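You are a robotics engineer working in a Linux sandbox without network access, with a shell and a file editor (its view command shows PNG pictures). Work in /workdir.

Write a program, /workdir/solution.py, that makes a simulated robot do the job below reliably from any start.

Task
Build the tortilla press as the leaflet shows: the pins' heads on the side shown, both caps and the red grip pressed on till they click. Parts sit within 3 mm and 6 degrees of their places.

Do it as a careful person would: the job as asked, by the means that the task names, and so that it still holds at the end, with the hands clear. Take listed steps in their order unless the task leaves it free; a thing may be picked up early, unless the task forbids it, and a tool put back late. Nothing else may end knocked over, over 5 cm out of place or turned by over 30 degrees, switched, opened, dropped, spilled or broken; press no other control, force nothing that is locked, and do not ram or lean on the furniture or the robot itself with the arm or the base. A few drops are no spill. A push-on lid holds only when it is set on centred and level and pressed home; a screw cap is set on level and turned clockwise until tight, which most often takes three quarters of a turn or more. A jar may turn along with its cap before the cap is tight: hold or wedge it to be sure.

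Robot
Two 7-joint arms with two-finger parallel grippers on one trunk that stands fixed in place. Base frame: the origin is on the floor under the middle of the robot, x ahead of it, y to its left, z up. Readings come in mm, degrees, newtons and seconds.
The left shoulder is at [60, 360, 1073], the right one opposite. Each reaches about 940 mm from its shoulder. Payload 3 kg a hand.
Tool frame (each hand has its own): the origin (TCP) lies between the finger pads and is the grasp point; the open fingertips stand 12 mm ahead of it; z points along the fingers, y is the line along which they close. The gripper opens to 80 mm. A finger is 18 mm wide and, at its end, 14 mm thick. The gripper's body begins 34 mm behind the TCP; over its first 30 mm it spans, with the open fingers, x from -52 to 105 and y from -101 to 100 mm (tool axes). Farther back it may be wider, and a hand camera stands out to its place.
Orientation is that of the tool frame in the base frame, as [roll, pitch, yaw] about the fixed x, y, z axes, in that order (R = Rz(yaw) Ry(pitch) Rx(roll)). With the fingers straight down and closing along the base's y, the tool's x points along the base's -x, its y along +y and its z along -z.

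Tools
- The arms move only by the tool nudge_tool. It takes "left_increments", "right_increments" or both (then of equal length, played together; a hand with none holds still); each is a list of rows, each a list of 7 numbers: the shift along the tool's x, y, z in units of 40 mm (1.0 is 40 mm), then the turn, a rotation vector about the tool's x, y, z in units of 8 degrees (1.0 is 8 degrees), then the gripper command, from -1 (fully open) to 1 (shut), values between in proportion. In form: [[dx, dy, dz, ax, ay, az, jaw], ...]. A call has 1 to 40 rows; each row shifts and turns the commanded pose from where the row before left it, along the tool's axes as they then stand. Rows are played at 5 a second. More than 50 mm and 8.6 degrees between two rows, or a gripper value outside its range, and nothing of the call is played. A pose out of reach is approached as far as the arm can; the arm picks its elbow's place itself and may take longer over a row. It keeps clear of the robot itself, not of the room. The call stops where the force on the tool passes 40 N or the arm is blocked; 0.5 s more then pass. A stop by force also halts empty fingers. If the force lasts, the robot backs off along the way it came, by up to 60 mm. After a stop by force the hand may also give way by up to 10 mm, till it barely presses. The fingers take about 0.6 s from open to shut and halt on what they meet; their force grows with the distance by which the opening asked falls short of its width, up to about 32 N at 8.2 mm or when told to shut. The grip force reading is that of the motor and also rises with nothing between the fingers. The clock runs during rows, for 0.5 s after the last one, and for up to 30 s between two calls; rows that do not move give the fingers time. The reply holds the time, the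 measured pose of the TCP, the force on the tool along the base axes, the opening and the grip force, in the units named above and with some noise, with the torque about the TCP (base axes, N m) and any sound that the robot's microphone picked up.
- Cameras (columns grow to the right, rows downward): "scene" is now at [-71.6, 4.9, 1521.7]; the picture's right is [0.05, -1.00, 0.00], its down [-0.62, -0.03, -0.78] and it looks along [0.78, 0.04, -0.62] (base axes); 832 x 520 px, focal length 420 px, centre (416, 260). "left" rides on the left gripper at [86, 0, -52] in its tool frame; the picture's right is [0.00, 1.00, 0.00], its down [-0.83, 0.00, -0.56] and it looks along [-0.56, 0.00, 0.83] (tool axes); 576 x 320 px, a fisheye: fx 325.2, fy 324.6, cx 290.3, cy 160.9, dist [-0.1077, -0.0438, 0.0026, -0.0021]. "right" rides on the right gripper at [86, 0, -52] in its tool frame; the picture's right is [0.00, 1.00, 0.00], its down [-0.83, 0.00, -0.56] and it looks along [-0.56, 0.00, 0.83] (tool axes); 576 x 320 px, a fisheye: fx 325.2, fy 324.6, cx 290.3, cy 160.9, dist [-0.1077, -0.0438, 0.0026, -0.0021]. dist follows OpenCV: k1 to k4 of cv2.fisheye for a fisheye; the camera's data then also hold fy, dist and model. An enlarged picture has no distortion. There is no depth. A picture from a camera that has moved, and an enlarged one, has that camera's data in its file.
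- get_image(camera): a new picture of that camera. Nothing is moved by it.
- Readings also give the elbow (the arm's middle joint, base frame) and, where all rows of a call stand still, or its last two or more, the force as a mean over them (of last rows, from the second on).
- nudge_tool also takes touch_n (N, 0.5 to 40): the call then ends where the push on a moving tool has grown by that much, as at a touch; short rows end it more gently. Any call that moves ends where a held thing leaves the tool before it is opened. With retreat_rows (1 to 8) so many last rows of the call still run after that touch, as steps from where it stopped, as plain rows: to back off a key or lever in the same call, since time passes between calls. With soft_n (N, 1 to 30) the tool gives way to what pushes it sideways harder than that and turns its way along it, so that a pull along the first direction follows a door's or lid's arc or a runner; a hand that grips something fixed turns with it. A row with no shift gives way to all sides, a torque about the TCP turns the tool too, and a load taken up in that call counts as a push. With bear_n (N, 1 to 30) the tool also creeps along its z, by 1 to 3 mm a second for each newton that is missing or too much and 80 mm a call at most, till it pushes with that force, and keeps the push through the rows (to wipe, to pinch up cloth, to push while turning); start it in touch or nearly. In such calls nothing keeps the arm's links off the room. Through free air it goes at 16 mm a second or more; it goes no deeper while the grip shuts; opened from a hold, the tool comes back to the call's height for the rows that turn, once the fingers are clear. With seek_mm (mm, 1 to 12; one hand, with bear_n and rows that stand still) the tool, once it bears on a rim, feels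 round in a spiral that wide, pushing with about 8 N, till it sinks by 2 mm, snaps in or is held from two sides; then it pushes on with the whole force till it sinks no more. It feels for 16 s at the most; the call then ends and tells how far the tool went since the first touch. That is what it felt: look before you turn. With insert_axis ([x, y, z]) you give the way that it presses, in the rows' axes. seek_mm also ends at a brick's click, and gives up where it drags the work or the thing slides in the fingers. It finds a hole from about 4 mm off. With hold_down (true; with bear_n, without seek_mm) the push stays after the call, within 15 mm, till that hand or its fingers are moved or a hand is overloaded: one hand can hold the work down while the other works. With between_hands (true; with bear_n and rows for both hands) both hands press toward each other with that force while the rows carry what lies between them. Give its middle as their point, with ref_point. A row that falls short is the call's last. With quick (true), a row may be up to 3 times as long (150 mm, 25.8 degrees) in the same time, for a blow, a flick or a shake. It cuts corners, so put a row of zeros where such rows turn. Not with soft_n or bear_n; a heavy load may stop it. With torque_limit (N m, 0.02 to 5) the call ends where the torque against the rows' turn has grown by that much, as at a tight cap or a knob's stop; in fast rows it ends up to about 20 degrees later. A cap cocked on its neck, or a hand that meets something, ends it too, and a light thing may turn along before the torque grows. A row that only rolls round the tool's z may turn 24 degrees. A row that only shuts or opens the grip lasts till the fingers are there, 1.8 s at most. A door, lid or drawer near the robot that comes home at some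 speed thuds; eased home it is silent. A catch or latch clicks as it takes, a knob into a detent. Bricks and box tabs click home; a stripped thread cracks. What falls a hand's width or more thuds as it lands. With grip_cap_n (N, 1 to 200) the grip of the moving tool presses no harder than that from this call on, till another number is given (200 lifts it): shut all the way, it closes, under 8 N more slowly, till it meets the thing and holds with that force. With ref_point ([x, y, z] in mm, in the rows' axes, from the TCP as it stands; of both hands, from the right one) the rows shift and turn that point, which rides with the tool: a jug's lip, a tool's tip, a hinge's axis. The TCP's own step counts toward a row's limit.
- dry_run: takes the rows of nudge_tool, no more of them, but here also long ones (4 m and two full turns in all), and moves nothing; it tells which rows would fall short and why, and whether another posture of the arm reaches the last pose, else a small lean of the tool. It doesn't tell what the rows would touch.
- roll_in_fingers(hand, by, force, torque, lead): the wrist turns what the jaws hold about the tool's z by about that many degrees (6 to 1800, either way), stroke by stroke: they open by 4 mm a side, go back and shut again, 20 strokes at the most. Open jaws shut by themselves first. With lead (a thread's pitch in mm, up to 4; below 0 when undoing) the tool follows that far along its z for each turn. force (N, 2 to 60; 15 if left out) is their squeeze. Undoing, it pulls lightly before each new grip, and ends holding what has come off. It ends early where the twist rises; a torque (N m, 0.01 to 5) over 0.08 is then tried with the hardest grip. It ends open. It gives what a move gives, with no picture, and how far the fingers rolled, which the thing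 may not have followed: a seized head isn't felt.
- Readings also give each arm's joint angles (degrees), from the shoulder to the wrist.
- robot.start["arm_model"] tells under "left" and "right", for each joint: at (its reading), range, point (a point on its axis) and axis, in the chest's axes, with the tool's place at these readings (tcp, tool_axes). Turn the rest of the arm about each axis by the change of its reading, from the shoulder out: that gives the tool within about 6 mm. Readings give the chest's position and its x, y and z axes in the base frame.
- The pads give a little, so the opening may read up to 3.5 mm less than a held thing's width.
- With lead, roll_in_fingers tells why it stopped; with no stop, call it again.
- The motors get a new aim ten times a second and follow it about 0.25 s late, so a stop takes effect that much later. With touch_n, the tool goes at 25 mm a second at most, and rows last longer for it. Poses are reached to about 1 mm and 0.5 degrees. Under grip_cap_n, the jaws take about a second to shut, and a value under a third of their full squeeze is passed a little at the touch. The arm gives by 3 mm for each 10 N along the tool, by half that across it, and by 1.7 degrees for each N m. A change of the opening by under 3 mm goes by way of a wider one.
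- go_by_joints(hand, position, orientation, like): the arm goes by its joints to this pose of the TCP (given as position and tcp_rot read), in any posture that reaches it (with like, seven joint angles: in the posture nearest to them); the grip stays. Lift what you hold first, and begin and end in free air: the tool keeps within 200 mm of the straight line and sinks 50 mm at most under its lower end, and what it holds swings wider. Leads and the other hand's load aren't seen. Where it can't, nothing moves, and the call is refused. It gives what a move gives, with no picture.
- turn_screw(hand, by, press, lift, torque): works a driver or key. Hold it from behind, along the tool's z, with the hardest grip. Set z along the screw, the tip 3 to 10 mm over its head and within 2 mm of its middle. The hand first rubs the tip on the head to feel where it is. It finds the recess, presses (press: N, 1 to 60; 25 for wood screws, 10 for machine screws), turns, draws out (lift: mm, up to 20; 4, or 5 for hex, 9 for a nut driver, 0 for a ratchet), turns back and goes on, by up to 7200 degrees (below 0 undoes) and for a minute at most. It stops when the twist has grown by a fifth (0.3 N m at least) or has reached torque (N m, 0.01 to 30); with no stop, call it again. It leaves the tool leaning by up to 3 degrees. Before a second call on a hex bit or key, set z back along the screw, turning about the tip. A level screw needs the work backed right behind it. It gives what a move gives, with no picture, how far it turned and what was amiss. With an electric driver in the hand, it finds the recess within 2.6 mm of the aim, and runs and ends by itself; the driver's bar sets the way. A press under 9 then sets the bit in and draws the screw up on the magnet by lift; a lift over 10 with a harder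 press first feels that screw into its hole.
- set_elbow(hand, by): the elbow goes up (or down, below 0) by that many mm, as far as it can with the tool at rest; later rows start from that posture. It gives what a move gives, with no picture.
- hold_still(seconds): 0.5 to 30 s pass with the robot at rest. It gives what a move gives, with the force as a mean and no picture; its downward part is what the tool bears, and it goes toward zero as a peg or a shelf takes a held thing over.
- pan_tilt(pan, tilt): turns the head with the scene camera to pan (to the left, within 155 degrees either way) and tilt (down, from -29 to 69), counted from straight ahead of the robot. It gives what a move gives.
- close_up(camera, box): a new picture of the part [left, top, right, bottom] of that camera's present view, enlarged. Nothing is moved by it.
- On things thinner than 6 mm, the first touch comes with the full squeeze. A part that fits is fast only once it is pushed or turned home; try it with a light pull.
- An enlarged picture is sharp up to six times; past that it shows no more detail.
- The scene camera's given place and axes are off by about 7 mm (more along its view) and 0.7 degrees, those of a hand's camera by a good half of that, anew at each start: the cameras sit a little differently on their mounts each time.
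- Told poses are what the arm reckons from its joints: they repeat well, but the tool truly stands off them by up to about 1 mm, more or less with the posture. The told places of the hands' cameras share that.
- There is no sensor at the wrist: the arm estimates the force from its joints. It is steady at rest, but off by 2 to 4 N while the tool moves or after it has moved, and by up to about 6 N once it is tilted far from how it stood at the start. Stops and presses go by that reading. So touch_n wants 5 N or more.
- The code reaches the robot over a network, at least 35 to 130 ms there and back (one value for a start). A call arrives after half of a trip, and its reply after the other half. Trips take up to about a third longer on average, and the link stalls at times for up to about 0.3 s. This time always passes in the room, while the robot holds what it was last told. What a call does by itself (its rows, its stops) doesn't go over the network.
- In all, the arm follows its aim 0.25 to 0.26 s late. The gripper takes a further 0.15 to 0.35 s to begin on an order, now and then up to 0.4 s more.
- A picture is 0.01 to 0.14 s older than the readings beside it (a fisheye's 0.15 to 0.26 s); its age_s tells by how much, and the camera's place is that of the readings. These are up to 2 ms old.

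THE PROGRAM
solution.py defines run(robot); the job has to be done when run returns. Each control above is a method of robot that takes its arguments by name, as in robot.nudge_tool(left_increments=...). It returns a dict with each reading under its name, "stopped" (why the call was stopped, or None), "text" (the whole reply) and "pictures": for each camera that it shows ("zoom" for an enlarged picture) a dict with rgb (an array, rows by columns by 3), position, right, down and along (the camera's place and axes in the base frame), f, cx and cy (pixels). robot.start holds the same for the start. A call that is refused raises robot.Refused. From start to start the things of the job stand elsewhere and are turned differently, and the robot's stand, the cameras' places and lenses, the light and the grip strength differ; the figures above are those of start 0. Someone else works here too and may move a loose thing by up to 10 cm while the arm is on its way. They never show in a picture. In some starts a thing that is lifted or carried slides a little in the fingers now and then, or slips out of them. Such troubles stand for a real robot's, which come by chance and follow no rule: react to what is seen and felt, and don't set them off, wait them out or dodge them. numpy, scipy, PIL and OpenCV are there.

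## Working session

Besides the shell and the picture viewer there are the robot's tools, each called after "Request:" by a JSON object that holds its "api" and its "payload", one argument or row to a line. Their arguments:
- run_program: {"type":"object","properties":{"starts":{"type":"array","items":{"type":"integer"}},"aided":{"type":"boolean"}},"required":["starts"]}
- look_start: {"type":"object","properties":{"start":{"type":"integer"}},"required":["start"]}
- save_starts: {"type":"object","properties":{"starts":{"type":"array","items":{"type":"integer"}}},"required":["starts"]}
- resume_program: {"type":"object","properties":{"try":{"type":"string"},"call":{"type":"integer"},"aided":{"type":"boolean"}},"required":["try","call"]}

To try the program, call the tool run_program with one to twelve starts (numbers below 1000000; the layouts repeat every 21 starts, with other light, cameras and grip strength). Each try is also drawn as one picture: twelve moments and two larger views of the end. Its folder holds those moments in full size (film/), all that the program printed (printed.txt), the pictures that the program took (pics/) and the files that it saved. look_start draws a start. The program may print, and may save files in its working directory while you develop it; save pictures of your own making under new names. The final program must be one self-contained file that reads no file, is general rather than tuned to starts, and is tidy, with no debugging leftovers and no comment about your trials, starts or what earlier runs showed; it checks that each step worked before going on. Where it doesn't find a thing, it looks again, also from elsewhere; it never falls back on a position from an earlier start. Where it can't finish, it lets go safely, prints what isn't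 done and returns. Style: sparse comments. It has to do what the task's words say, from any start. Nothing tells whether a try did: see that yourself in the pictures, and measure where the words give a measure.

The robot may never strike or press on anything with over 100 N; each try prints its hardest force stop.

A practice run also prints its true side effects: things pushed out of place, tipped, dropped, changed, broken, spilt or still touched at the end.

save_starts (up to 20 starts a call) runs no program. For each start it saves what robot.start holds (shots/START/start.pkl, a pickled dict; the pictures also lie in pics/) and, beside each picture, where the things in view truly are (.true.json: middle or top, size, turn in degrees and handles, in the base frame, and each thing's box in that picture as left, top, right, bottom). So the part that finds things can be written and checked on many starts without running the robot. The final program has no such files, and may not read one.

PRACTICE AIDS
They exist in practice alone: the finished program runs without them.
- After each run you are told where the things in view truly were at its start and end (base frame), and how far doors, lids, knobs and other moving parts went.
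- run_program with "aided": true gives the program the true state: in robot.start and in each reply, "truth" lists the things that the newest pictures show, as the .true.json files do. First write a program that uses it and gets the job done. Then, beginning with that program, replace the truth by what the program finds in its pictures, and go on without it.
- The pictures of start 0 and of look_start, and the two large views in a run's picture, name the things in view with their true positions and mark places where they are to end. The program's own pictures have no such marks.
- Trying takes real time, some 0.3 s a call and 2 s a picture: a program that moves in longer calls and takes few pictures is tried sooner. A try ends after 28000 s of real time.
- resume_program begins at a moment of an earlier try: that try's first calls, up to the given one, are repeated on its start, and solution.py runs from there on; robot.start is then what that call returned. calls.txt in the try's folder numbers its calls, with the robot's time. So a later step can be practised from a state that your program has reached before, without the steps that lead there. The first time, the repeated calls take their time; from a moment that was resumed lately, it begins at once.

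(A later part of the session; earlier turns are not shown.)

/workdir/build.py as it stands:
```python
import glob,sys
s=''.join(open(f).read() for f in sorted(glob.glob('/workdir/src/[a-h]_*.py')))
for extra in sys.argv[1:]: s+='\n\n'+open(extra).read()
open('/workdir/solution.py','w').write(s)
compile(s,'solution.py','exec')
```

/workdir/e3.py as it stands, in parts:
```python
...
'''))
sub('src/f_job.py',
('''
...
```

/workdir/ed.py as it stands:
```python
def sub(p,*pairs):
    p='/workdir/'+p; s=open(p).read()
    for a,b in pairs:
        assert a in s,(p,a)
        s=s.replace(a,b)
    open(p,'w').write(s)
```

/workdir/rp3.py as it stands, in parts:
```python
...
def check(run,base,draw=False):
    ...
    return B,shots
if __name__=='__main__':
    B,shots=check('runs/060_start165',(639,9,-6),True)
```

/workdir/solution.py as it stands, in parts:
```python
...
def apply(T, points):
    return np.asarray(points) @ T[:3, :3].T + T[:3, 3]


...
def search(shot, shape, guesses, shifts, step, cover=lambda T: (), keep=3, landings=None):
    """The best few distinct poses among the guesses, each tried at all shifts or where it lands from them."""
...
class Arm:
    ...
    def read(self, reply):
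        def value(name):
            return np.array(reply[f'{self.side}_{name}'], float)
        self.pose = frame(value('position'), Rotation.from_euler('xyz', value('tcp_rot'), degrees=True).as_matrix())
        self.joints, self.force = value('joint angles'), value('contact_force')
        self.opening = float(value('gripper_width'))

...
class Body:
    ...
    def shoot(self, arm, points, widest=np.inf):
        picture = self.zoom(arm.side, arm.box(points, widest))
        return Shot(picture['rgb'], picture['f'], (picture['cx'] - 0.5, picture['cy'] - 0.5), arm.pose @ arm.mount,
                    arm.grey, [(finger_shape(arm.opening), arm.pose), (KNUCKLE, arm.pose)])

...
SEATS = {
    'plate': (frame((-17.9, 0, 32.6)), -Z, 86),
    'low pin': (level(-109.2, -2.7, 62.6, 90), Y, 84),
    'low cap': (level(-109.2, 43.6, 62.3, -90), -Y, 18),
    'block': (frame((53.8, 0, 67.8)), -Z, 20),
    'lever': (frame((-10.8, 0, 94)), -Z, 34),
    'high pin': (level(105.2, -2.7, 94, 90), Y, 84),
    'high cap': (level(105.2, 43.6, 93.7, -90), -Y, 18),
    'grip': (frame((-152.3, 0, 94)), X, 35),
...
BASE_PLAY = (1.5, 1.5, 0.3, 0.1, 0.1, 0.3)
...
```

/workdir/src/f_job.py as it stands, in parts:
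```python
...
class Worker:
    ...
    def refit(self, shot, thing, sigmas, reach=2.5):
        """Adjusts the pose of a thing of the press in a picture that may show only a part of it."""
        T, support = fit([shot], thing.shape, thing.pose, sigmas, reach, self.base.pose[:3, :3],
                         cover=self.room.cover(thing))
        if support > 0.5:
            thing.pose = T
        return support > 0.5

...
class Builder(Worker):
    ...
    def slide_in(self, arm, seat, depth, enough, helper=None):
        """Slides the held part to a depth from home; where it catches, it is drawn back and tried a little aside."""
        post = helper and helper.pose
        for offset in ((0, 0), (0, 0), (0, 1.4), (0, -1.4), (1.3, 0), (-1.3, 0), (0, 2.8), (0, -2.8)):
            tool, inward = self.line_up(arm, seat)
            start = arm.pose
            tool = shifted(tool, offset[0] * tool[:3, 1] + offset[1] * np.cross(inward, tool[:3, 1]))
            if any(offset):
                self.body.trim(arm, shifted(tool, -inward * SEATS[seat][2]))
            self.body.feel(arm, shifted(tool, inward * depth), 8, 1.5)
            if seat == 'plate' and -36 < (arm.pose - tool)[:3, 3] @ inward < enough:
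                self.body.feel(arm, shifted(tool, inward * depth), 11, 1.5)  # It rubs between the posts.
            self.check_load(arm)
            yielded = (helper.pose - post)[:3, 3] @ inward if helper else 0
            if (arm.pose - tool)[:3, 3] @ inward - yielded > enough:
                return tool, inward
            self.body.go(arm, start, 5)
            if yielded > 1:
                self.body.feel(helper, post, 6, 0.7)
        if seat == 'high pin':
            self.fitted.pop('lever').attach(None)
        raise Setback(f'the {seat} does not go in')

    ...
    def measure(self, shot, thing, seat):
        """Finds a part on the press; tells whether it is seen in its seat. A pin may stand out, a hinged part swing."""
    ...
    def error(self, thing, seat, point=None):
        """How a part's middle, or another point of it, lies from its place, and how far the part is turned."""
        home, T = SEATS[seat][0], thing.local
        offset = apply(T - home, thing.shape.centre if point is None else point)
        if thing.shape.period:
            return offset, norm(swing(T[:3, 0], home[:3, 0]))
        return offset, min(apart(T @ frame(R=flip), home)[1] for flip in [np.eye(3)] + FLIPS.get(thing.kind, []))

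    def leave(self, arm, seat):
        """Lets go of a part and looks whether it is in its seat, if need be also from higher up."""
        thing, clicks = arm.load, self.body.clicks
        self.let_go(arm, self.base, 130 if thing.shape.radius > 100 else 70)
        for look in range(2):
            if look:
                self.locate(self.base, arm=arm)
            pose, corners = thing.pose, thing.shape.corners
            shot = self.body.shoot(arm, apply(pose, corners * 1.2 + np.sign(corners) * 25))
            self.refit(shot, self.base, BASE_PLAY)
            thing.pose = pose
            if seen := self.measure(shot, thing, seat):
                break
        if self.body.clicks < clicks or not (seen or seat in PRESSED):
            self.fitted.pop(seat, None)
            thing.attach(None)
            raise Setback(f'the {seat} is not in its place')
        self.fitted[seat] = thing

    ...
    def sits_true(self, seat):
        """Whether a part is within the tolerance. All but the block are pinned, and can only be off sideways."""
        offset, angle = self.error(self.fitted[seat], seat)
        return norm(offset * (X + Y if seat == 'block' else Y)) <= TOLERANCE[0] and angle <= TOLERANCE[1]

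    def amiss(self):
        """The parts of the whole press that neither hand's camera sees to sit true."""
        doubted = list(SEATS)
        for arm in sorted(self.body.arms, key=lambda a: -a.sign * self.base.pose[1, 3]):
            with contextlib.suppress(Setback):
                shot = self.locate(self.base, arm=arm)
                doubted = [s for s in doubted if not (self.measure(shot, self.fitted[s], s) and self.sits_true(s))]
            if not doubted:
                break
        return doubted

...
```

View /workdir/pics/a.png

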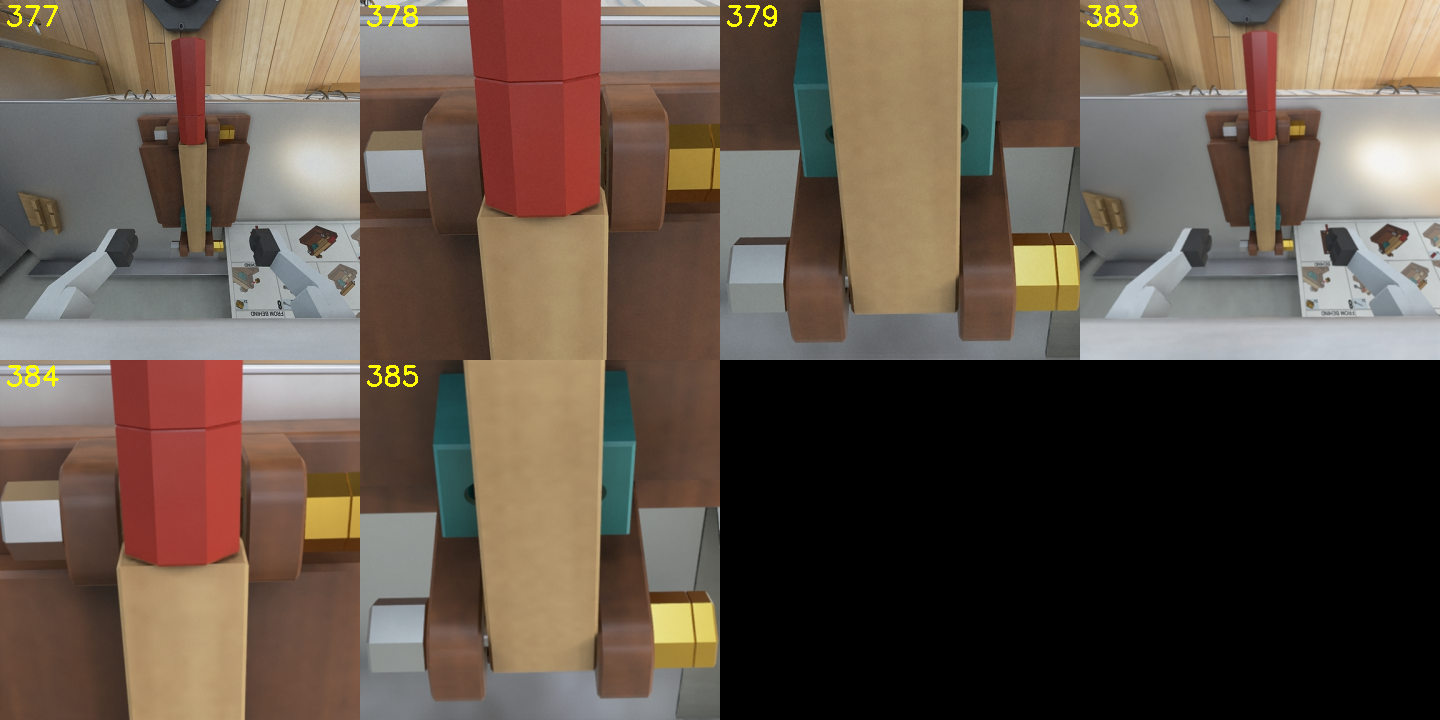

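```bash
cd /workdir; cat > e9.py <<'E'
from ed import sub
sub('src/f_job.py',
('''    def leave(self, arm, seat):
''','''    def sees_seated(self, arm, thing, seat):
        """Measures a part on the press in an enlarged picture of its own."""
        pose, corners = thing.pose, thing.shape.corners
        shot = self.body.shoot(arm, apply(pose, corners * 1.2 + np.sign(corners) * 25))
        self.refit(shot, self.base, BASE_PLAY)
        thing.pose = pose
        return self.measure(shot, thing, seat)

    def leave(self, arm, seat):
'''),
('''            pose, corners = thing.pose, thing.shape.corners
            shot = self.body.shoot(arm, apply(pose, corners * 1.2 + np.sign(corners) * 25))
            self.refit(shot, self.base, BASE_PLAY)
            thing.pose = pose
            if seen := self.measure(shot, thing, seat):
''','''            if seen := self.sees_seated(arm, thing, seat):
'''),
('''and self.sits_true(s))]
            if not doubted:
''','''and self.sits_true(s))]
                doubted = [s for s in doubted if not (self.sees_seated(arm, self.fitted[s], s) and self.sits_true(s))]
            if not doubted:
'''))
E
python3 e9.py; python3 build.py; awk 'length>120' solution.py | wc -l
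cat > rp4.py <<'E'
exec(open('rp3.py').read().replace("__name__=='__main__'","0"))
import re,io,contextlib
for line in open('t061.txt'):
    n=line[:3]; m=re.search(r'base middle \[(.*?), (.*?), .*?turned (\S+)',line); run=f'runs/061_start{n}'
    with contextlib.redirect_stdout(io.StringIO()): B,shots=check(run,[float(v) for v in m.groups()])
    out=[]
    for s,k in (('high cap',2),('high pin',2),('low cap',1),('low pin',1)):
        t=B.fitted[s]; t.local=SEATS[s][0]; pose=t.pose; keep=B.base.pose; B.refit(shots[k],B.base,BASE_PLAY); t.pose=pose
        out.append(f"{s} {B.measure(shots[k],t,s)} {B.error(t,s)[0]}"); B.base.pose=keep
    print(n,*out)
E
python3 rp4.py
```

```text
0
172 high cap True [-0.7 -1.   0.3] high pin True [-1.1 -0.5  0.3] low cap True [-0.5 -0.9  0.1] low pin True [-0.4 -0.7  0.1]
173 high cap True [-0.8 -0.8  0.4] high pin True [-0.5 -0.4 -0.1] low cap True [-0.2 -0.8  0.2] low pin True [-0.2 -0.6  0.1]
174 high cap True [ 0.  -0.9 -0.2] high pin True [-0.3 -0.3 -0.3] low cap True [-1.8 -1.3 -0. ] low pin True [ 0.3 -0.7  0.1]
175 high cap True [-0.4 -0.5  0.1] high pin True [-0.7 -0.2 -0.1] low cap True [-0.  -0.7 -0. ] low pin True [0.1 0.3 0.1]
176 high cap True [-0.5 -0.9  0.3] high pin True [-0.7 -0.6  0.1] low cap True [-0.3 -0.9  0.1] low pin True [-0.3 -0.6 -0.1]
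177 high cap True [-0.1 -1.1  0. ] high pin True [-0.4  0.1 -0. ] low cap True [-0.1 -1.1 -0.1] low pin True [ 0.  -0.3  0.2]
178 high cap True [-0.6 -0.7  0.3] high pin True [-0.4 -0.3 -0.1] low cap True [-0.7 -1.5  0.1] low pin True [-0.4 -0.7  0.1]
179 high cap True [-0.3 -0.3  0. ] high pin True [-0.8  0.1  0.1] low cap True [-2.6 -1.3 -0.2] low pin True [ 0.2 -0.6  0.2]
180 high cap True [-0.6 -0.3  0.3] high pin True [-0.5  0.1 -0. ] low cap True [-0.7 -0.8  0.1] low pin True [-0.8  0.   0.1]
181 high cap True [-0.4 -1.7 -0.4] high pin True [-0.4 -0.5 -0.4] low cap False [-0. -0.  0.] low pin False [ 0.  0. -0.]
182 high cap True [ 0.5 -0.8 -0.5] high pin True [-0.   0.2 -0.3] low cap True [-2.7 -1.4 -0.1] low pin True [ 0.2 -0.7  0.1]
183 high cap True [-0.4 -0.1  0.1] high pin True [-0.6  0.2 -0.1] low cap True [-0.5 -1.   0.1] low pin True [-0.1  0.3  0. ]
```

```bash
cd /workdir; python3 build.py; ls hook.py 2>&1; grep -cE "DEV|pickle|open\(|traceback" solution.py; cp solution.py sol_clean_062.py; rm -rf src_v14; cp -r src src_v14; tail -45 solution.py
```

```text
ls: cannot access 'hook.py': No such file or directory
0
    def build(self):
        setbacks = in_a_row = 0
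        while len(self.fitted) < len(SEATS) and setbacks < 40 and in_a_row < 9:
            try:
                if not self.ready:
                    self.first_look(setbacks)
                elif in_a_row:
                    self.free_hands()
                    self.overview()
                    if self.fitted:
                        self.review()
                self.step(next(seat for seat in SEATS if seat not in self.fitted))
                in_a_row = 0
            except Exception as setback:
                print(f'Setback: {setback}.')
                setbacks, in_a_row = setbacks + 1, in_a_row + 1
            self.plan.caution = np.clip(3 - in_a_row, 0, 2)
        self.finish()

    def sits_true(self, seat):
        """Whether a part is within the tolerance. All but the block are pinned, and can only be off sideways."""
        offset, angle = self.error(self.fitted[seat], seat)
        return norm(offset * (X + Y if seat == 'block' else Y)) <= TOLERANCE[0] and angle <= TOLERANCE[1]

    def amiss(self):
        """The parts of the whole press that neither hand's camera sees to sit true."""
        doubted = list(SEATS)
        for arm in sorted(self.body.arms, key=lambda a: -a.sign * self.base.pose[1, 3]):
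            with contextlib.suppress(Setback):
                shot = self.locate(self.base, arm=arm)
                doubted = [s for s in doubted if not (self.measure(shot, self.fitted[s], s) and self.sits_true(s))]
                doubted = [s for s in doubted if not (self.sees_seated(arm, self.fitted[s], s) and self.sits_true(s))]
            if not doubted:
                break
        return doubted

    def finish(self):
        undone = [seat for seat in SEATS if seat not in self.fitted] or self.amiss()
        if self.ready:
            self.free_hands()
        print(f'Not in place: {", ".join(undone)}.' if undone else 'The press is built.')


def run(robot):
    Builder(robot).build()
```

Request:
{"api": "run_program", "payload": {
  "starts": [184,185,186,187,188,189,190,191,192,193,194,195]
}}

```text
start 184: the program ran to its end; ended at 635 s after 317 calls; force stops 0; side effects: none; picture: runs/062_start184/film.png
truly, at the start (base frame, mm): press base middle [841.0, -30.0, 970.0], turned 2.0 degrees; top plate middle [615.0, 301.0, 940.0], turned -50.0 degrees; pressure block middle [554.0, 102.0, 930.0], turned -108.0 degrees; press lever middle [769.0, -169.0, 926.0], turned 178.0 degrees; pivot pin middle [790.0, -332.0, 930.0], turned 92.0 degrees; pivot pin middle [846.0, -331.0, 930.0], turned 92.0 degrees; lever grip middle [708.0, -234.0, 929.0], turned -167.0 degrees; pin cap middle [585.0, -290.0, 924.0], turned -28.0 degrees; pin cap middle [635.0, -344.0, 924.0], turned 16.0 degrees
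truly, at the end (base frame, mm): press base middle [641.0, -29.0, 970.0], turned 0.0 degrees; top plate middle [623.0, -29.0, 973.0], turned 0.0 degrees; pressure block middle [694.0, -30.0, 983.0], turned 179.0 degrees; press lever middle [630.0, -29.0, 1009.0], turned -2.0 degrees; pivot pin middle [745.0, -33.0, 1008.0], turned 0.0 degrees; pivot pin middle [531.0, -32.0, 977.0], turned -180.0 degrees; lever grip middle [488.0, -29.0, 1009.0], turned 55.0 degrees; pin cap middle [746.0, 14.0, 1008.0], turned 0.0 degrees; pin cap middle [531.0, 14.0, 977.0], turned 0.0 degrees
truly, parts that move: wrap drawer slides from 0 (shut) to 357 (open) mm: 0 at the start, 0 to 0 on the way, 0 at the end; baking tool drawer slides from 0 (shut) to 357 (open) mm: 0 at the start, 0 to 0 on the way, 0 at the end
The press is built.

start 185: the program ran to its end; ended at 586 s after 298 calls; force stops 0; side effects: none; picture: runs/062_start185/film.png
truly, at the start (base frame, mm): press base middle [811.0, 135.0, 970.0], turned -2.0 degrees; top plate middle [616.0, 406.0, 940.0], turned -79.0 degrees; pressure block middle [708.0, 676.0, 930.0], turned -100.0 degrees; press lever middle [775.0, -26.0, 926.0], turned 176.0 degrees; pivot pin middle [803.0, -201.0, 930.0], turned 94.0 degrees; pivot pin middle [859.0, -197.0, 930.0], turned 94.0 degrees; lever grip middle [738.0, -112.0, 929.0], turned 166.0 degrees; pin cap middle [589.0, -54.0, 924.0], turned -25.0 degrees; pin cap middle [606.0, -107.0, 924.0], turned 18.0 degrees; pin rest middle [832.0, -212.0, 923.0], turned -86.0 degrees
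truly, at the end (base frame, mm): press base middle [651.0, 164.0, 970.0], turned -1.0 degrees; top plate middle [633.0, 165.0, 973.0], turned -1.0 degrees; pressure block middle [703.0, 163.0, 983.0], turned -1.0 degrees; press lever middle [641.0, 164.0, 1009.0], turned -3.0 degrees; pivot pin middle [541.0, 162.0, 977.0], turned -1.0 degrees; pivot pin middle [756.0, 159.0, 1008.0], turned -1.0 degrees; lever grip middle [499.0, 165.0, 1009.0], turned 34.0 degrees; pin cap middle [542.0, 208.0, 977.0], turned -1.0 degrees; pin cap middle [757.0, 205.0, 1008.0], turned -1.0 degrees; fridge door middle [351.0, -719.0, 1262.0], turned to 0.0 degrees (shut 0.0, open 112.0)
truly, parts that move: fridge door turns from 0 (shut) to 112 (open) degrees: 0 at the start, 0 to 0 on the way, 0 at the end; wrap drawer slides from 0 (shut) to 357 (open) mm: 0 at the start, 0 to 0 on the way, 0 at the end; baking tool drawer slides from 0 (shut) to 357 (open) mm: 0 at the start, 0 to 0 on the way, 0 at the end
The press is built.

start 186: the program ran to its end; ended at 707 s after 355 calls; force stops 1, the hardest at 40 N; side effects: none; picture: runs/062_start186/film.png
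truly, at the start (base frame, mm): press base middle [808.0, -21.0, 970.0], turned -6.0 degrees; top plate middle [650.0, 270.0, 940.0], turned 169.0 degrees; pressure block middle [704.0, 480.0, 930.0], turned -26.0 degrees; press lever middle [728.0, -166.0, 926.0], turned 177.0 degrees; pivot pin middle [719.0, -369.0, 930.0], turned 127.0 degrees; pivot pin middle [763.0, -335.0, 930.0], turned 127.0 degrees; lever grip middle [595.0, -254.0, 929.0], turned -178.0 degrees; pin cap middle [611.0, -298.0, 924.0], turned -18.0 degrees; pin cap middle [629.0, -417.0, 924.0], turned -10.0 degrees; pin rest middle [749.0, -363.0, 923.0], turned -53.0 degrees; tortilla press leaflet middle [879.0, 310.0, 1048.0], turned -90.0 degrees
truly, at the end (base frame, mm): press base middle [643.0, 20.0, 970.0], turned -3.0 degrees; top plate middle [625.0, 21.0, 973.0], turned -3.0 degrees; pressure block middle [697.0, 17.0, 983.0], turned 177.0 degrees; press lever middle [633.0, 20.0, 1009.0], turned -6.0 degrees; pivot pin middle [748.0, 11.0, 1008.0], turned -3.0 degrees; pivot pin middle [534.0, 22.0, 977.0], turned -3.0 degrees; lever grip middle [491.0, 26.0, 1009.0], turned 27.0 degrees; pin cap middle [751.0, 58.0, 1008.0], turned -3.0 degrees; pin cap middle [537.0, 68.0, 977.0], turned -3.0 degrees
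truly, parts that move: wrap drawer slides from 0 (shut) to 357 (open) mm: 0 at the start, 0 to 0 on the way, 0 at the end; baking tool drawer slides from 0 (shut) to 357 (open) mm: 0 at the start, 0 to 0 on the way, 0 at the end
Setback: the right hand did not get to its place (stopped in row 9 (right hand): the held thing left the tool; the commanded pose is now the measured one).
The press is built.

start 187: the program ran to its end; ended at 667 s after 353 calls; force stops 0; side effects: none; picture: runs/062_start187/film.png
truly, at the start (base frame, mm): press base middle [768.0, 24.0, 970.0], turned 3.0 degrees; top plate middle [643.0, 291.0, 940.0], turned -89.0 degrees; pressure block middle [641.0, 530.0, 930.0], turned -176.0 degrees; press lever middle [714.0, -117.0, 926.0], turned 175.0 degrees; pivot pin middle [830.0, -298.0, 930.0], turned 98.0 degrees; pivot pin middle [885.0, -290.0, 930.0], turned 98.0 degrees; lever grip middle [707.0, -221.0, 929.0], turned 155.0 degrees; pin cap middle [542.0, -250.0, 924.0], turned 34.0 degrees; pin cap middle [619.0, -281.0, 924.0], turned -12.0 degrees; tortilla press leaflet middle [856.0, 382.0, 1048.0], turned -88.0 degrees
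truly, at the end (base frame, mm): press base middle [649.0, 69.0, 970.0], turned -2.0 degrees; top plate middle [632.0, 70.0, 973.0], turned -2.0 degrees; pressure block middle [703.0, 67.0, 983.0], turned -2.0 degrees; press lever middle [639.0, 70.0, 1009.0], turned -8.0 degrees; pivot pin middle [539.0, 70.0, 977.0], turned -2.0 degrees; pivot pin middle [754.0, 62.0, 1008.0], turned -2.0 degrees; lever grip middle [497.0, 74.0, 1009.0], turned 67.0 degrees; pin cap middle [541.0, 117.0, 977.0], turned -2.0 degrees; pin cap middle [756.0, 109.0, 1008.0], turned -2.0 degrees
truly, parts that move: wrap drawer slides from 0 (shut) to 357 (open) mm: 0 at the start, 0 to 0 on the way, 0 at the end; baking tool drawer slides from 0 (shut) to 357 (open) mm: 0 at the start, 0 to 0 on the way, 0 at the end
Setback: the cap is not where it was.
The press is built.

start 188: the program ran to its end; ended at 617 s after 309 calls; force stops 0; side effects: none; picture: runs/062_start188/film.png
truly, at the start (base frame, mm): press base middle [810.0, 34.0, 970.0], turned 2.0 degrees; top plate middle [634.0, 273.0, 940.0], turned 21.0 degrees; pressure block middle [570.0, 541.0, 930.0], turned 66.0 degrees; press lever middle [719.0, -99.0, 926.0], turned 178.0 degrees; pivot pin middle [712.0, -266.0, 930.0], turned 72.0 degrees; pivot pin middle [765.0, -284.0, 930.0], turned 72.0 degrees; lever grip middle [582.0, -195.0, 929.0], turned 166.0 degrees; pin cap middle [599.0, -277.0, 924.0], turned 19.0 degrees; pin cap middle [670.0, -374.0, 924.0], turned 14.0 degrees; pin rest middle [734.0, -288.0, 923.0], turned -108.0 degrees
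truly, at the end (base frame, mm): press base middle [646.0, 76.0, 970.0], turned -7.0 degrees; top plate middle [629.0, 78.0, 973.0], turned -7.0 degrees; pressure block middle [700.0, 69.0, 983.0], turned -7.0 degrees; press lever middle [635.0, 77.0, 1009.0], turned -10.0 degrees; pivot pin middle [751.0, 60.0, 1008.0], turned -7.0 degrees; pivot pin middle [538.0, 86.0, 977.0], turned -7.0 degrees; lever grip middle [494.0, 94.0, 1009.0], turned -63.0 degrees; pin cap middle [756.0, 106.0, 1008.0], turned -7.0 degrees; pin cap middle [543.0, 132.0, 977.0], turned -7.0 degrees
truly, parts that move: wrap drawer slides from 0 (shut) to 357 (open) mm: 0 at the start, 0 to 0 on the way, 0 at the end; baking tool drawer slides from 0 (shut) to 357 (open) mm: 0 at the start, 0 to 0 on the way, 0 at the end
The press is built.

start 189: the program ran to its end; ended at 695 s after 349 calls; force stops 0; side effects: none; picture: runs/062_start189/film.png
truly, at the start (base frame, mm): press base middle [703.0, -32.0, 970.0], turned 178.0 degrees; top plate middle [627.0, 227.0, 940.0], turned -2.0 degrees; pressure block middle [666.0, 412.0, 930.0], turned 157.0 degrees; press lever middle [718.0, -171.0, 926.0], turned -174.0 degrees; pivot pin middle [788.0, -319.0, 930.0], turned 62.0 degrees; pivot pin middle [838.0, -345.0, 930.0], turned 62.0 degrees; lever grip middle [742.0, -232.0, 929.0], turned -178.0 degrees; pin cap middle [580.0, -319.0, 924.0], turned -16.0 degrees; pin cap middle [551.0, -361.0, 924.0], turned 18.0 degrees; tortilla press leaflet middle [882.0, 303.0, 1048.0], turned -90.0 degrees; pin rest middle [807.0, -344.0, 923.0], turned -118.0 degrees
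truly, at the end (base frame, mm): press base middle [644.0, 27.0, 970.0], turned 3.0 degrees; top plate middle [627.0, 26.0, 973.0], turned 3.0 degrees; pressure block middle [699.0, 29.0, 983.0], turned 2.0 degrees; press lever middle [634.0, 26.0, 1009.0], turned 2.0 degrees; pivot pin middle [750.0, 29.0, 1008.0], turned 3.0 degrees; pivot pin middle [536.0, 19.0, 977.0], turned -177.0 degrees; lever grip middle [492.0, 19.0, 1009.0], turned 61.0 degrees; pin cap middle [748.0, 75.0, 1008.0], turned 3.0 degrees; pin cap middle [533.0, 65.0, 977.0], turned 3.0 degrees
truly, parts that move: wrap drawer slides from 0 (shut) to 357 (open) mm: 0 at the start, 0 to 0 on the way, 0 at the end; baking tool drawer slides from 0 (shut) to 357 (open) mm: 0 at the start, 0 to 0 on the way, 0 at the end
The press is built.

start 190: the program ran to its end; ended at 654 s after 346 calls; force stops 0; side effects: none; picture: runs/062_start190/film.png
truly, at the start (base frame, mm): press base middle [746.0, -76.0, 970.0], turned 4.0 degrees; top plate middle [650.0, 199.0, 940.0], turned 79.0 degrees; pressure block middle [659.0, 390.0, 930.0], turned -19.0 degrees; press lever middle [735.0, -205.0, 926.0], turned -179.0 degrees; pivot pin middle [820.0, -382.0, 930.0], turned 93.0 degrees; pivot pin middle [876.0, -379.0, 930.0], turned 93.0 degrees; lever grip middle [593.0, -302.0, 929.0], turned 179.0 degrees; pin cap middle [725.0, -276.0, 924.0], turned 31.0 degrees; pin cap middle [655.0, -422.0, 924.0], turned 27.0 degrees
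truly, at the end (base frame, mm): press base middle [644.0, -27.0, 970.0], turned -2.0 degrees; top plate middle [627.0, -26.0, 973.0], turned -3.0 degrees; pressure block middle [698.0, -30.0, 983.0], turned -2.0 degrees; press lever middle [634.0, -26.0, 1009.0], turned -2.0 degrees; pivot pin middle [535.0, -26.0, 977.0], turned -2.0 degrees; pivot pin middle [749.0, -34.0, 1008.0], turned -2.0 degrees; lever grip middle [492.0, -20.0, 1009.0], turned -62.0 degrees; pin cap middle [537.0, 20.0, 977.0], turned -2.0 degrees; pin cap middle [751.0, 12.0, 1008.0], turned -2.0 degrees
truly, parts that move: wrap drawer slides from 0 (shut) to 357 (open) mm: 0 at the start, 0 to 0 on the way, 0 at the end; baking tool drawer slides from 0 (shut) to 357 (open) mm: 0 at the start, 0 to 0 on the way, 0 at the end
Setback: the grip is not where it was.
The press is built.

start 191: the program ran to its end; ended at 647 s after 313 calls; force stops 0; side effects: none; picture: runs/062_start191/film.png
truly, at the start (base frame, mm): press base middle [725.0, 70.0, 970.0], turned 173.0 degrees; top plate middle [674.0, 335.0, 940.0], turned -94.0 degrees; pressure block middle [544.0, 447.0, 930.0], turned -178.0 degrees; press lever middle [727.0, -71.0, 926.0], turned 180.0 degrees; pivot pin middle [838.0, -155.0, 930.0], turned 83.0 degrees; pivot pin middle [893.0, -162.0, 930.0], turned 83.0 degrees; lever grip middle [710.0, -132.0, 929.0], turned -164.0 degrees; pin cap middle [684.0, -242.0, 924.0], turned -15.0 degrees; pin cap middle [535.0, -163.0, 924.0], turned -6.0 degrees; tortilla press leaflet middle [879.0, 410.0, 1048.0], turned -90.0 degrees
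truly, at the end (base frame, mm): press base middle [646.0, 105.0, 970.0], turned 4.0 degrees; top plate middle [629.0, 104.0, 973.0], turned 4.0 degrees; pressure block middle [700.0, 109.0, 983.0], turned 3.0 degrees; press lever middle [637.0, 105.0, 1009.0], turned 5.0 degrees; pivot pin middle [538.0, 95.0, 977.0], turned 4.0 degrees; pivot pin middle [752.0, 109.0, 1008.0], turned 4.0 degrees; lever grip middle [495.0, 95.0, 1009.0], turned -1.0 degrees; pin cap middle [749.0, 155.0, 1008.0], turned 4.0 degrees; pin cap middle [535.0, 141.0, 977.0], turned 4.0 degrees
truly, parts that move: wrap drawer slides from 0 (shut) to 357 (open) mm: 0 at the start, 0 to 0 on the way, 0 at the end; baking tool drawer slides from 0 (shut) to 357 (open) mm: 0 at the start, 0 to 0 on the way, 0 at the end
The press is built.

start 192: the program ran to its end; ended at 677 s after 330 calls; force stops 0; side effects: none; picture: runs/062_start192/film.png
truly, at the start (base frame, mm): press base middle [797.0, 83.0, 970.0], turned 2.0 degrees; top plate middle [619.0, 351.0, 940.0], turned 76.0 degrees; pressure block middle [634.0, 540.0, 930.0], turned 178.0 degrees; press lever middle [726.0, -62.0, 926.0], turned 171.0 degrees; pivot pin middle [833.0, -253.0, 930.0], turned 114.0 degrees; pivot pin middle [884.0, -231.0, 930.0], turned 114.0 degrees; lever grip middle [751.0, -163.0, 929.0], turned 175.0 degrees; pin cap middle [609.0, -130.0, 924.0], turned 4.0 degrees; pin cap middle [623.0, -309.0, 924.0], turned -26.0 degrees; tortilla press leaflet middle [846.0, 453.0, 1048.0], turned -90.0 degrees
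truly, at the end (base frame, mm): press base middle [649.0, 127.0, 970.0], turned -1.0 degrees; top plate middle [631.0, 128.0, 973.0], turned -1.0 degrees; pressure block middle [703.0, 126.0, 983.0], turned 179.0 degrees; press lever middle [639.0, 128.0, 1009.0], turned -1.0 degrees; pivot pin middle [540.0, 126.0, 977.0], turned -1.0 degrees; pivot pin middle [755.0, 123.0, 1008.0], turned -1.0 degrees; lever grip middle [497.0, 130.0, 1009.0], turned 82.0 degrees; pin cap middle [540.0, 172.0, 977.0], turned -1.0 degrees; pin cap middle [755.0, 170.0, 1008.0], turned -1.0 degrees
truly, parts that move: wrap drawer slides from 0 (shut) to 357 (open) mm: 0 at the start, 0 to 0 on the way, 0 at the end; baking tool drawer slides from 0 (shut) to 357 (open) mm: 0 at the start, 0 to 0 on the way, 0 at the end
Setback: the grip is not where it was.
The press is built.

start 193: the program ran to its end; ended at 871 s after 433 calls; force stops 0; side effects: none; picture: runs/062_start193/film.png
truly, at the start (base frame, mm): press base middle [829.0, 72.0, 970.0], turned -3.0 degrees; top plate middle [694.0, 303.0, 940.0], turned -82.0 degrees; pressure block middle [630.0, 529.0, 930.0], turned -74.0 degrees; press lever middle [770.0, -76.0, 926.0], turned 177.0 degrees; pivot pin middle [760.0, -205.0, 930.0], turned 101.0 degrees; pivot pin middle [816.0, -194.0, 930.0], turned 101.0 degrees; lever grip middle [649.0, -138.0, 929.0], turned -174.0 degrees; pin cap middle [628.0, -231.0, 924.0], turned 0.0 degrees; pin cap middle [627.0, -294.0, 924.0], turned -34.0 degrees; pin rest middle [791.0, -213.0, 923.0], turned -79.0 degrees
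truly, at the end (base frame, mm): press base middle [696.0, 113.0, 970.0], turned -1.0 degrees; top plate middle [679.0, 113.0, 973.0], turned -1.0 degrees; pressure block middle [750.0, 111.0, 983.0], turned -1.0 degrees; press lever middle [685.0, 113.0, 1009.0], turned 0.0 degrees; pivot pin middle [802.0, 108.0, 1008.0], turned -1.0 degrees; pivot pin middle [587.0, 111.0, 977.0], turned -1.0 degrees; lever grip middle [543.0, 114.0, 1009.0], turned 37.0 degrees; pin cap middle [588.0, 157.0, 977.0], turned 179.0 degrees; pin cap middle [803.0, 154.0, 1008.0], turned 179.0 degrees
truly, parts that move: wrap drawer slides from 0 (shut) to 357 (open) mm: 0 at the start, 0 to 0 on the way, 0 at the end; baking tool drawer slides from 0 (shut) to 357 (open) mm: 0 at the start, 0 to 0 on the way, 0 at the end
Setback: the left hand did not get to its place (stopped in row 13 (left hand): the held thing left the tool; the commanded pose is now the measured one).
Setback: the right hand did not get to its place (stopped in row 7 (right hand): the held thing left the tool; the commanded pose is now the measured one).
Setback: the right hand did not get to its place (stopped in row 21 (right hand): the held thing left the tool; the commanded pose is now the measured one).
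The press is built.

start 194: the program ran to its end; ended at 564 s after 299 calls; force stops 0; side effects: none; picture: runs/062_start194/film.png
truly, at the start (base frame, mm): press base middle [752.0, 78.0, 970.0], turned 1.0 degrees; top plate middle [645.0, 376.0, 940.0], turned -92.0 degrees; pressure block middle [645.0, 601.0, 930.0], turned -135.0 degrees; press lever middle [754.0, -52.0, 926.0], turned 179.0 degrees; pivot pin middle [811.0, -146.0, 930.0], turned 50.0 degrees; pivot pin middle [854.0, -182.0, 930.0], turned 50.0 degrees; lever grip middle [584.0, -158.0, 929.0], turned 171.0 degrees; pin cap middle [540.0, -86.0, 924.0], turned -16.0 degrees; pin cap middle [609.0, -309.0, 924.0], turned -29.0 degrees; pin rest middle [824.0, -174.0, 923.0], turned -130.0 degrees; tortilla press leaflet middle [861.0, 392.0, 1048.0], turned -89.0 degrees
truly, at the end (base frame, mm): press base middle [652.0, 90.0, 970.0], turned 0.0 degrees; top plate middle [634.0, 90.0, 973.0], turned 0.0 degrees; pressure block middle [705.0, 90.0, 983.0], turned 180.0 degrees; press lever middle [641.0, 91.0, 1009.0], turned 0.0 degrees; pivot pin middle [758.0, 87.0, 1008.0], turned 0.0 degrees; pivot pin middle [542.0, 86.0, 977.0], turned 0.0 degrees; lever grip middle [499.0, 91.0, 1009.0], turned 52.0 degrees; pin cap middle [542.0, 133.0, 977.0], turned 0.0 degrees; pin cap middle [758.0, 133.0, 1008.0], turned 0.0 degrees
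truly, parts that move: wrap drawer slides from 0 (shut) to 357 (open) mm: 0 at the start, 0 to 0 on the way, 0 at the end; baking tool drawer slides from 0 (shut) to 357 (open) mm: 0 at the start, 0 to 0 on the way, 0 at the end
The press is built.

start 195: the program ran to its end; ended at 267 s after 104 calls; force stops 0; side effects: none; picture: runs/062_start195/film.png
truly, at the start (base frame, mm): press base middle [750.0, -76.0, 970.0], turned 172.0 degrees; top plate middle [652.0, 139.0, 940.0], turned -176.0 degrees; pressure block middle [588.0, 372.0, 930.0], turned -147.0 degrees; press lever middle [709.0, -210.0, 926.0], turned 180.0 degrees; pivot pin middle [778.0, -322.0, 930.0], turned 123.0 degrees; pivot pin middle [825.0, -292.0, 930.0], turned 123.0 degrees; lever grip middle [626.0, -275.0, 929.0], turned -171.0 degrees; pin cap middle [637.0, -330.0, 924.0], turned 17.0 degrees; pin cap middle [639.0, -389.0, 924.0], turned -29.0 degrees; tortilla press leaflet middle [879.0, 260.0, 1048.0], turned -90.0 degrees
truly, at the end (base frame, mm): press base middle [566.0, -197.0, 985.0], turned 95.0 degrees; top plate middle [652.0, 139.0, 940.0], turned -176.0 degrees; pressure block middle [588.0, 372.0, 930.0], turned -147.0 degrees; press lever middle [709.0, -210.0, 926.0], turned 99.0 degrees; pivot pin middle [778.0, -322.0, 930.0], turned 123.0 degrees; pivot pin middle [825.0, -292.0, 930.0], turned 123.0 degrees; lever grip middle [644.0, -283.0, 929.0], turned 132.0 degrees; pin cap middle [637.0, -330.0, 924.0], turned 17.0 degrees; pin cap middle [639.0, -389.0, 924.0], turned -29.0 degrees
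truly, parts that move: wrap drawer slides from 0 (shut) to 357 (open) mm: 0 at the start, 0 to 0 on the way, 0 at the end
Setback: the base is not where it was.
Setback: the base is not where it was.
Setback: the base is not where it was.
Setback: the base is not where it was.
Setback: the base is not where it was.
Setback: the base is not where it was.
Setback: the base is not where it was.
Setback: the base is not where it was.
Setback: the base is not where it was.
Not in place: plate, low pin, low cap, block, lever, high pin, high cap, grip.
```

View /workdir/runs/062_start195/film.png

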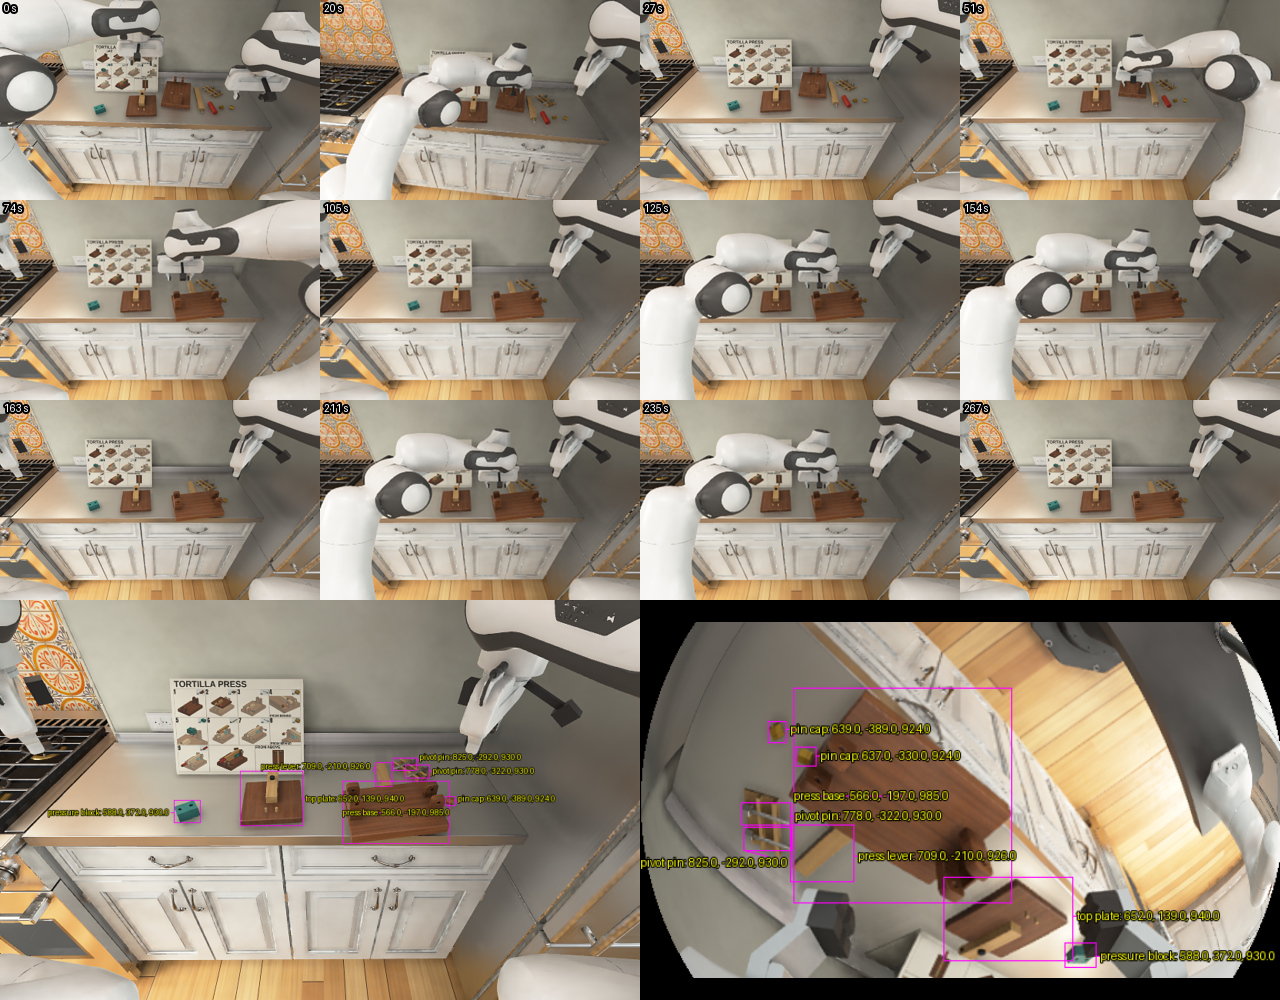

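```bash
cd /workdir; cat runs/062_start195/calls.txt | awk '{printf "%s:%s:%s ", $1,$2,substr($4,1,5)}'; echo; ls runs/062_start195/pics/*.png | xargs -n1 basename | tr '\n' ' '; grep -n "def slide_base" -A62 src/f_job.py; grep -n "def bring_base_round" -A30 src/f_job.py
```

```text
1:3.6:nudge 2:4.7:pan_t 3:4.8:close 4:5.0:close 5:5.2:get_i 6:5.3:close 7:5.5:close 8:5.7:close 9:11.2:nudge 10:11.2:close 11:11.6:close 12:11.7:close 13:15.2:nudge 14:20.3:nudge 15:20.4:close 16:25.4:nudge 17:26.6:pan_t 18:26.6:close 19:26.8:close 20:27.1:get_i 21:27.2:close 22:27.4:close 23:27.6:close 24:33.1:nudge 25:33.2:close 26:33.6:close 27:33.7:close 28:45.4:nudge 29:45.5:close 30:45.7:close 31:47.6:nudge 32:50.6:nudge 33:52.4:nudge 34:53.5:nudge 35:62.3:nudge 36:63.3:nudge 37:64.8:nudge 38:67.2:nudge 39:73.7:nudge 40:73.7:close 41:76.7:nudge 42:76.8:get_i 43:76.9:close 44:77.1:close 45:77.3:close 46:96.0:nudge 47:96.1:close 48:97.4:nudge 49:100.0:nudge 50:104.8:nudge 51:104.9:get_i 52:105.0:close 53:105.2:close 54:105.3:close 55:124.8:nudge 56:124.9:close 57:126.1:nudge 58:128.7:nudge 59:133.5:nudge 60:133.6:get_i 61:133.7:close 62:133.9:close 63:134.1:close 64:153.8:nudge 65:153.8:close 66:155.1:nudge 67:157.7:nudge 68:162.5:nudge 69:162.5:get_i 70:162.6:close 71:162.9:close 72:163.1:close 73:183.0:nudge 74:183.1:close 75:184.3:nudge 76:186.7:nudge 77:191.6:nudge 78:191.6:get_i 79:191.7:close 80:191.9:close 81:192.1:close 82:211.1:nudge 83:211.2:close 84:212.4:nudge 85:215.0:nudge 86:219.8:nudge 87:219.9:get_i 88:220.0:close 89:220.2:close 90:220.4:close 91:235.1:nudge 92:235.2:close 93:236.4:nudge 94:238.8:nudge 95:243.8:nudge 96:243.9:get_i 97:244.0:close 98:244.2:close 99:244.4:close 100:258.7:nudge 101:258.8:close 102:260.1:nudge 103:262.4:nudge 104:267.3:nudge 
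000_left.png 000_right.png 000_scene.png 003_zoom.png 004_zoom.png 005_scene.png 006_zoom.png 007_zoom.png 008_zoom.png 011_zoom.png 012_zoom.png 013_zoom.png 017_zoom.png 021_zoom.png 022_zoom.png 023_scene.png 024_zoom.png 025_zoom.png 026_zoom.png 029_zoom.png 030_zoom.png 031_zoom.png 034_zoom.png 035_zoom.png 048_zoom.png 050_scene.png 051_zoom.png 052_zoom.png 053_zoom.png 056_zoom.png 061_scene.png 062_zoom.png 063_zoom.png 064_zoom.png 067_zoom.png 072_scene.png 073_zoom.png 074_zoom.png 075_zoom.png 078_zoom.png 083_scene.png 084_zoom.png 085_zoom.png 086_zoom.png 089_zoom.png 093_scene.png 094_zoom.png 095_zoom.png 096_zoom.png 099_zoom.png 103_scene.png 104_zoom.png 105_zoom.png 106_zoom.png 109_zoom.png 113_scene.png 114_zoom.png 115_zoom.png 116_zoom.png 119_zoom.png 259:    def slide_base(self, yaw, wanted_y):
260-        """Drags the base to the front of the counter and turns it to a yaw; tells whether there was a way."""
261-        body, base = self.body, self.base
262-        for _ in range(6):
263-            paths = list(itertools.islice(self.plan.slides(yaw, np.clip(base.pose[1, 3], wanted_y, wanted_y + 35)), 3))
264-            if paths and apart(paths[0][-1], base.pose)[0] < 18 and abs(wrap(yaw - yaw_of(base.pose))) < 7:
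265-                break
266-            drags = [(self.plan.drag(body.arms, path), len(path)) for path in paths]
267-            if not any(drag[3] for drag, _ in drags):
268-                return False
269-            arm, hold, opening, path = next((drag for drag, whole in drags if len(drag[3]) > min(whole - 1, 12)),
270-                                            max((drag for drag, _ in drags), key=lambda drag: len(drag[3])))
271-            self.park(body.other(arm))
272-            arm.asked = 80
273-            self.travel(arm, backed(base.pose @ hold, 75), base.pose @ hold)
274-            self.inspect(arm, base, 10)
275-            body.trim(arm, backed(base.pose @ hold, 50), 1)
276-            if body.feel(arm, base.pose @ hold, 8):
277-                raise Setback('the fingers met something on their way to the base')
278-            body.shut(arm, opening)
279-            if arm.opening < 26:
280-                raise Setback('the fingers did not close on the base')
281-            # The hand first takes a part of the weight, so that the base slides without jerks.
282-            raised = [shifted(T @ hold, Z * (2.5 if opening else 5)) for T in [base.pose] * 3 + path]
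283-            stopped = body.play({arm: raised + [path[-1] @ hold]}, 2)
284-            T = arm.pose @ inv(hold)
285-            base.pose = level(*T[:2, 3], base.pose[2, 3], yaw_of(T))
286-            self.let_go(arm)
287-            if stopped and 'left the tool' not in stopped:
288-                raise Setback('the base met something')
289-            self.locate(base, arm=arm)
290-        return True
291-
292-
293-# ---------------------------------------------------------------- the job
294-
295-class Builder(Worker):
296-    def __init__(self, robot):
297-        super().__init__(robot)
298-        self.fitted, self.rest_drawn = {}, False
299-
300-    def fetch(self, arms, seat):
301-        """Gets a part for a seat into one of these hands."""
302-        kind = seat.split()[-1]
303-        parts = [t for t in self.room.known(*self.fitted.values()) if t.kind == kind] or [self.look_about(kind)]
304-        parts.sort(key=lambda t: not self.way_out(t).any())
305-        if kind == 'lever' or self.room.is_propped(parts[0], parts[0].pose):
306-            self.locate(parts[0])
307-        remedies = [lambda: self.locate(parts[0])]
308-        remedies += [lambda: self.draw_out(options), lambda: self.make_room(parts[0])] * 2
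309-        for _ in range(9):
310-            options = [(arm, thing, self.plan.good_for(arm, thing, seat)) for thing in parts for arm in arms]
311-            for option in options:
312-                if self.plan.grasp(*option) and self.pick(*option):
313-                    return option[0]
314-            if not self.bring_nearer(options):
315-                if not remedies:
316-                    break
317-                remedies.pop(0)()
318-        raise Setback(f'there is no way to bring the {kind} to its place')
319-
320-    def bring_nearer(self, options):
321-        """Moves a part to where a hand gets a usable grasp on it; tells whether there was a way to try."""
569:    def bring_base_round(self, first):
570-        """The base is to stand in reach, with its low posts toward the robot and room for a hand beside the lever."""
571-        room, (x, y), yaw = self.room, self.base.pose[:2, 3], yaw_of(self.base.pose)
572-        if first or abs(x - room.front - BERTH) > 30 or abs(yaw) > 14 or not -140 < y < 215:
573-            beside = [t.pose[1, 3] + 192 for t in room.known() if t.kind in ('lever', 'grip') and t.carrier is None]
574-            if not self.slide_base(0, min(max([0, *beside]), 175)) and abs(yaw_of(self.base.pose)) > 25:
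575-                raise Setback('there is no way to turn the base')
576-
577-    def fit_plate(self):
578-        plate, yaw = self.room.plate, yaw_of(self.base.pose)
579-        if plate.local is not None and not plate.handled:
580-            if not self.plan.grasp(self.left, plate, self.plan.good_for(self.left, plate, 'plate')):
581-                self.slide_base(yaw - wrap(yaw, 180), self.base.pose[1, 3])
582-            self.pinpoint_base()
583-        self.fit_loose([self.left, self.right], 'plate')
584-
585-    def fit_loose(self, arms, seat):
586-        arm = self.fetch(arms, seat)
587-        self.slide_in(arm, seat, *{'pin': (-2.5, -7), 'plate': (1.5, -6)}.get(arm.load.kind, (1.5, -2.5)))
588-        if seat in UNDER:
589-            self.straighten(arm, seat)
590-        if seat == 'lever':
591-            self.butt_lever(arm)
592-        self.leave(arm, seat)
593-        if seat == 'block':
594-            self.correct(seat)
595-
596-    def back_pin(self, arm, seat):
597-        """Pushes a pin home with the shut fingers of a hand and keeps them there."""
598-        body, pin = self.body, self.fitted[seat]
599-        out = Y * (12 + max(0, -self.error(pin, seat)[0][1]))
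```

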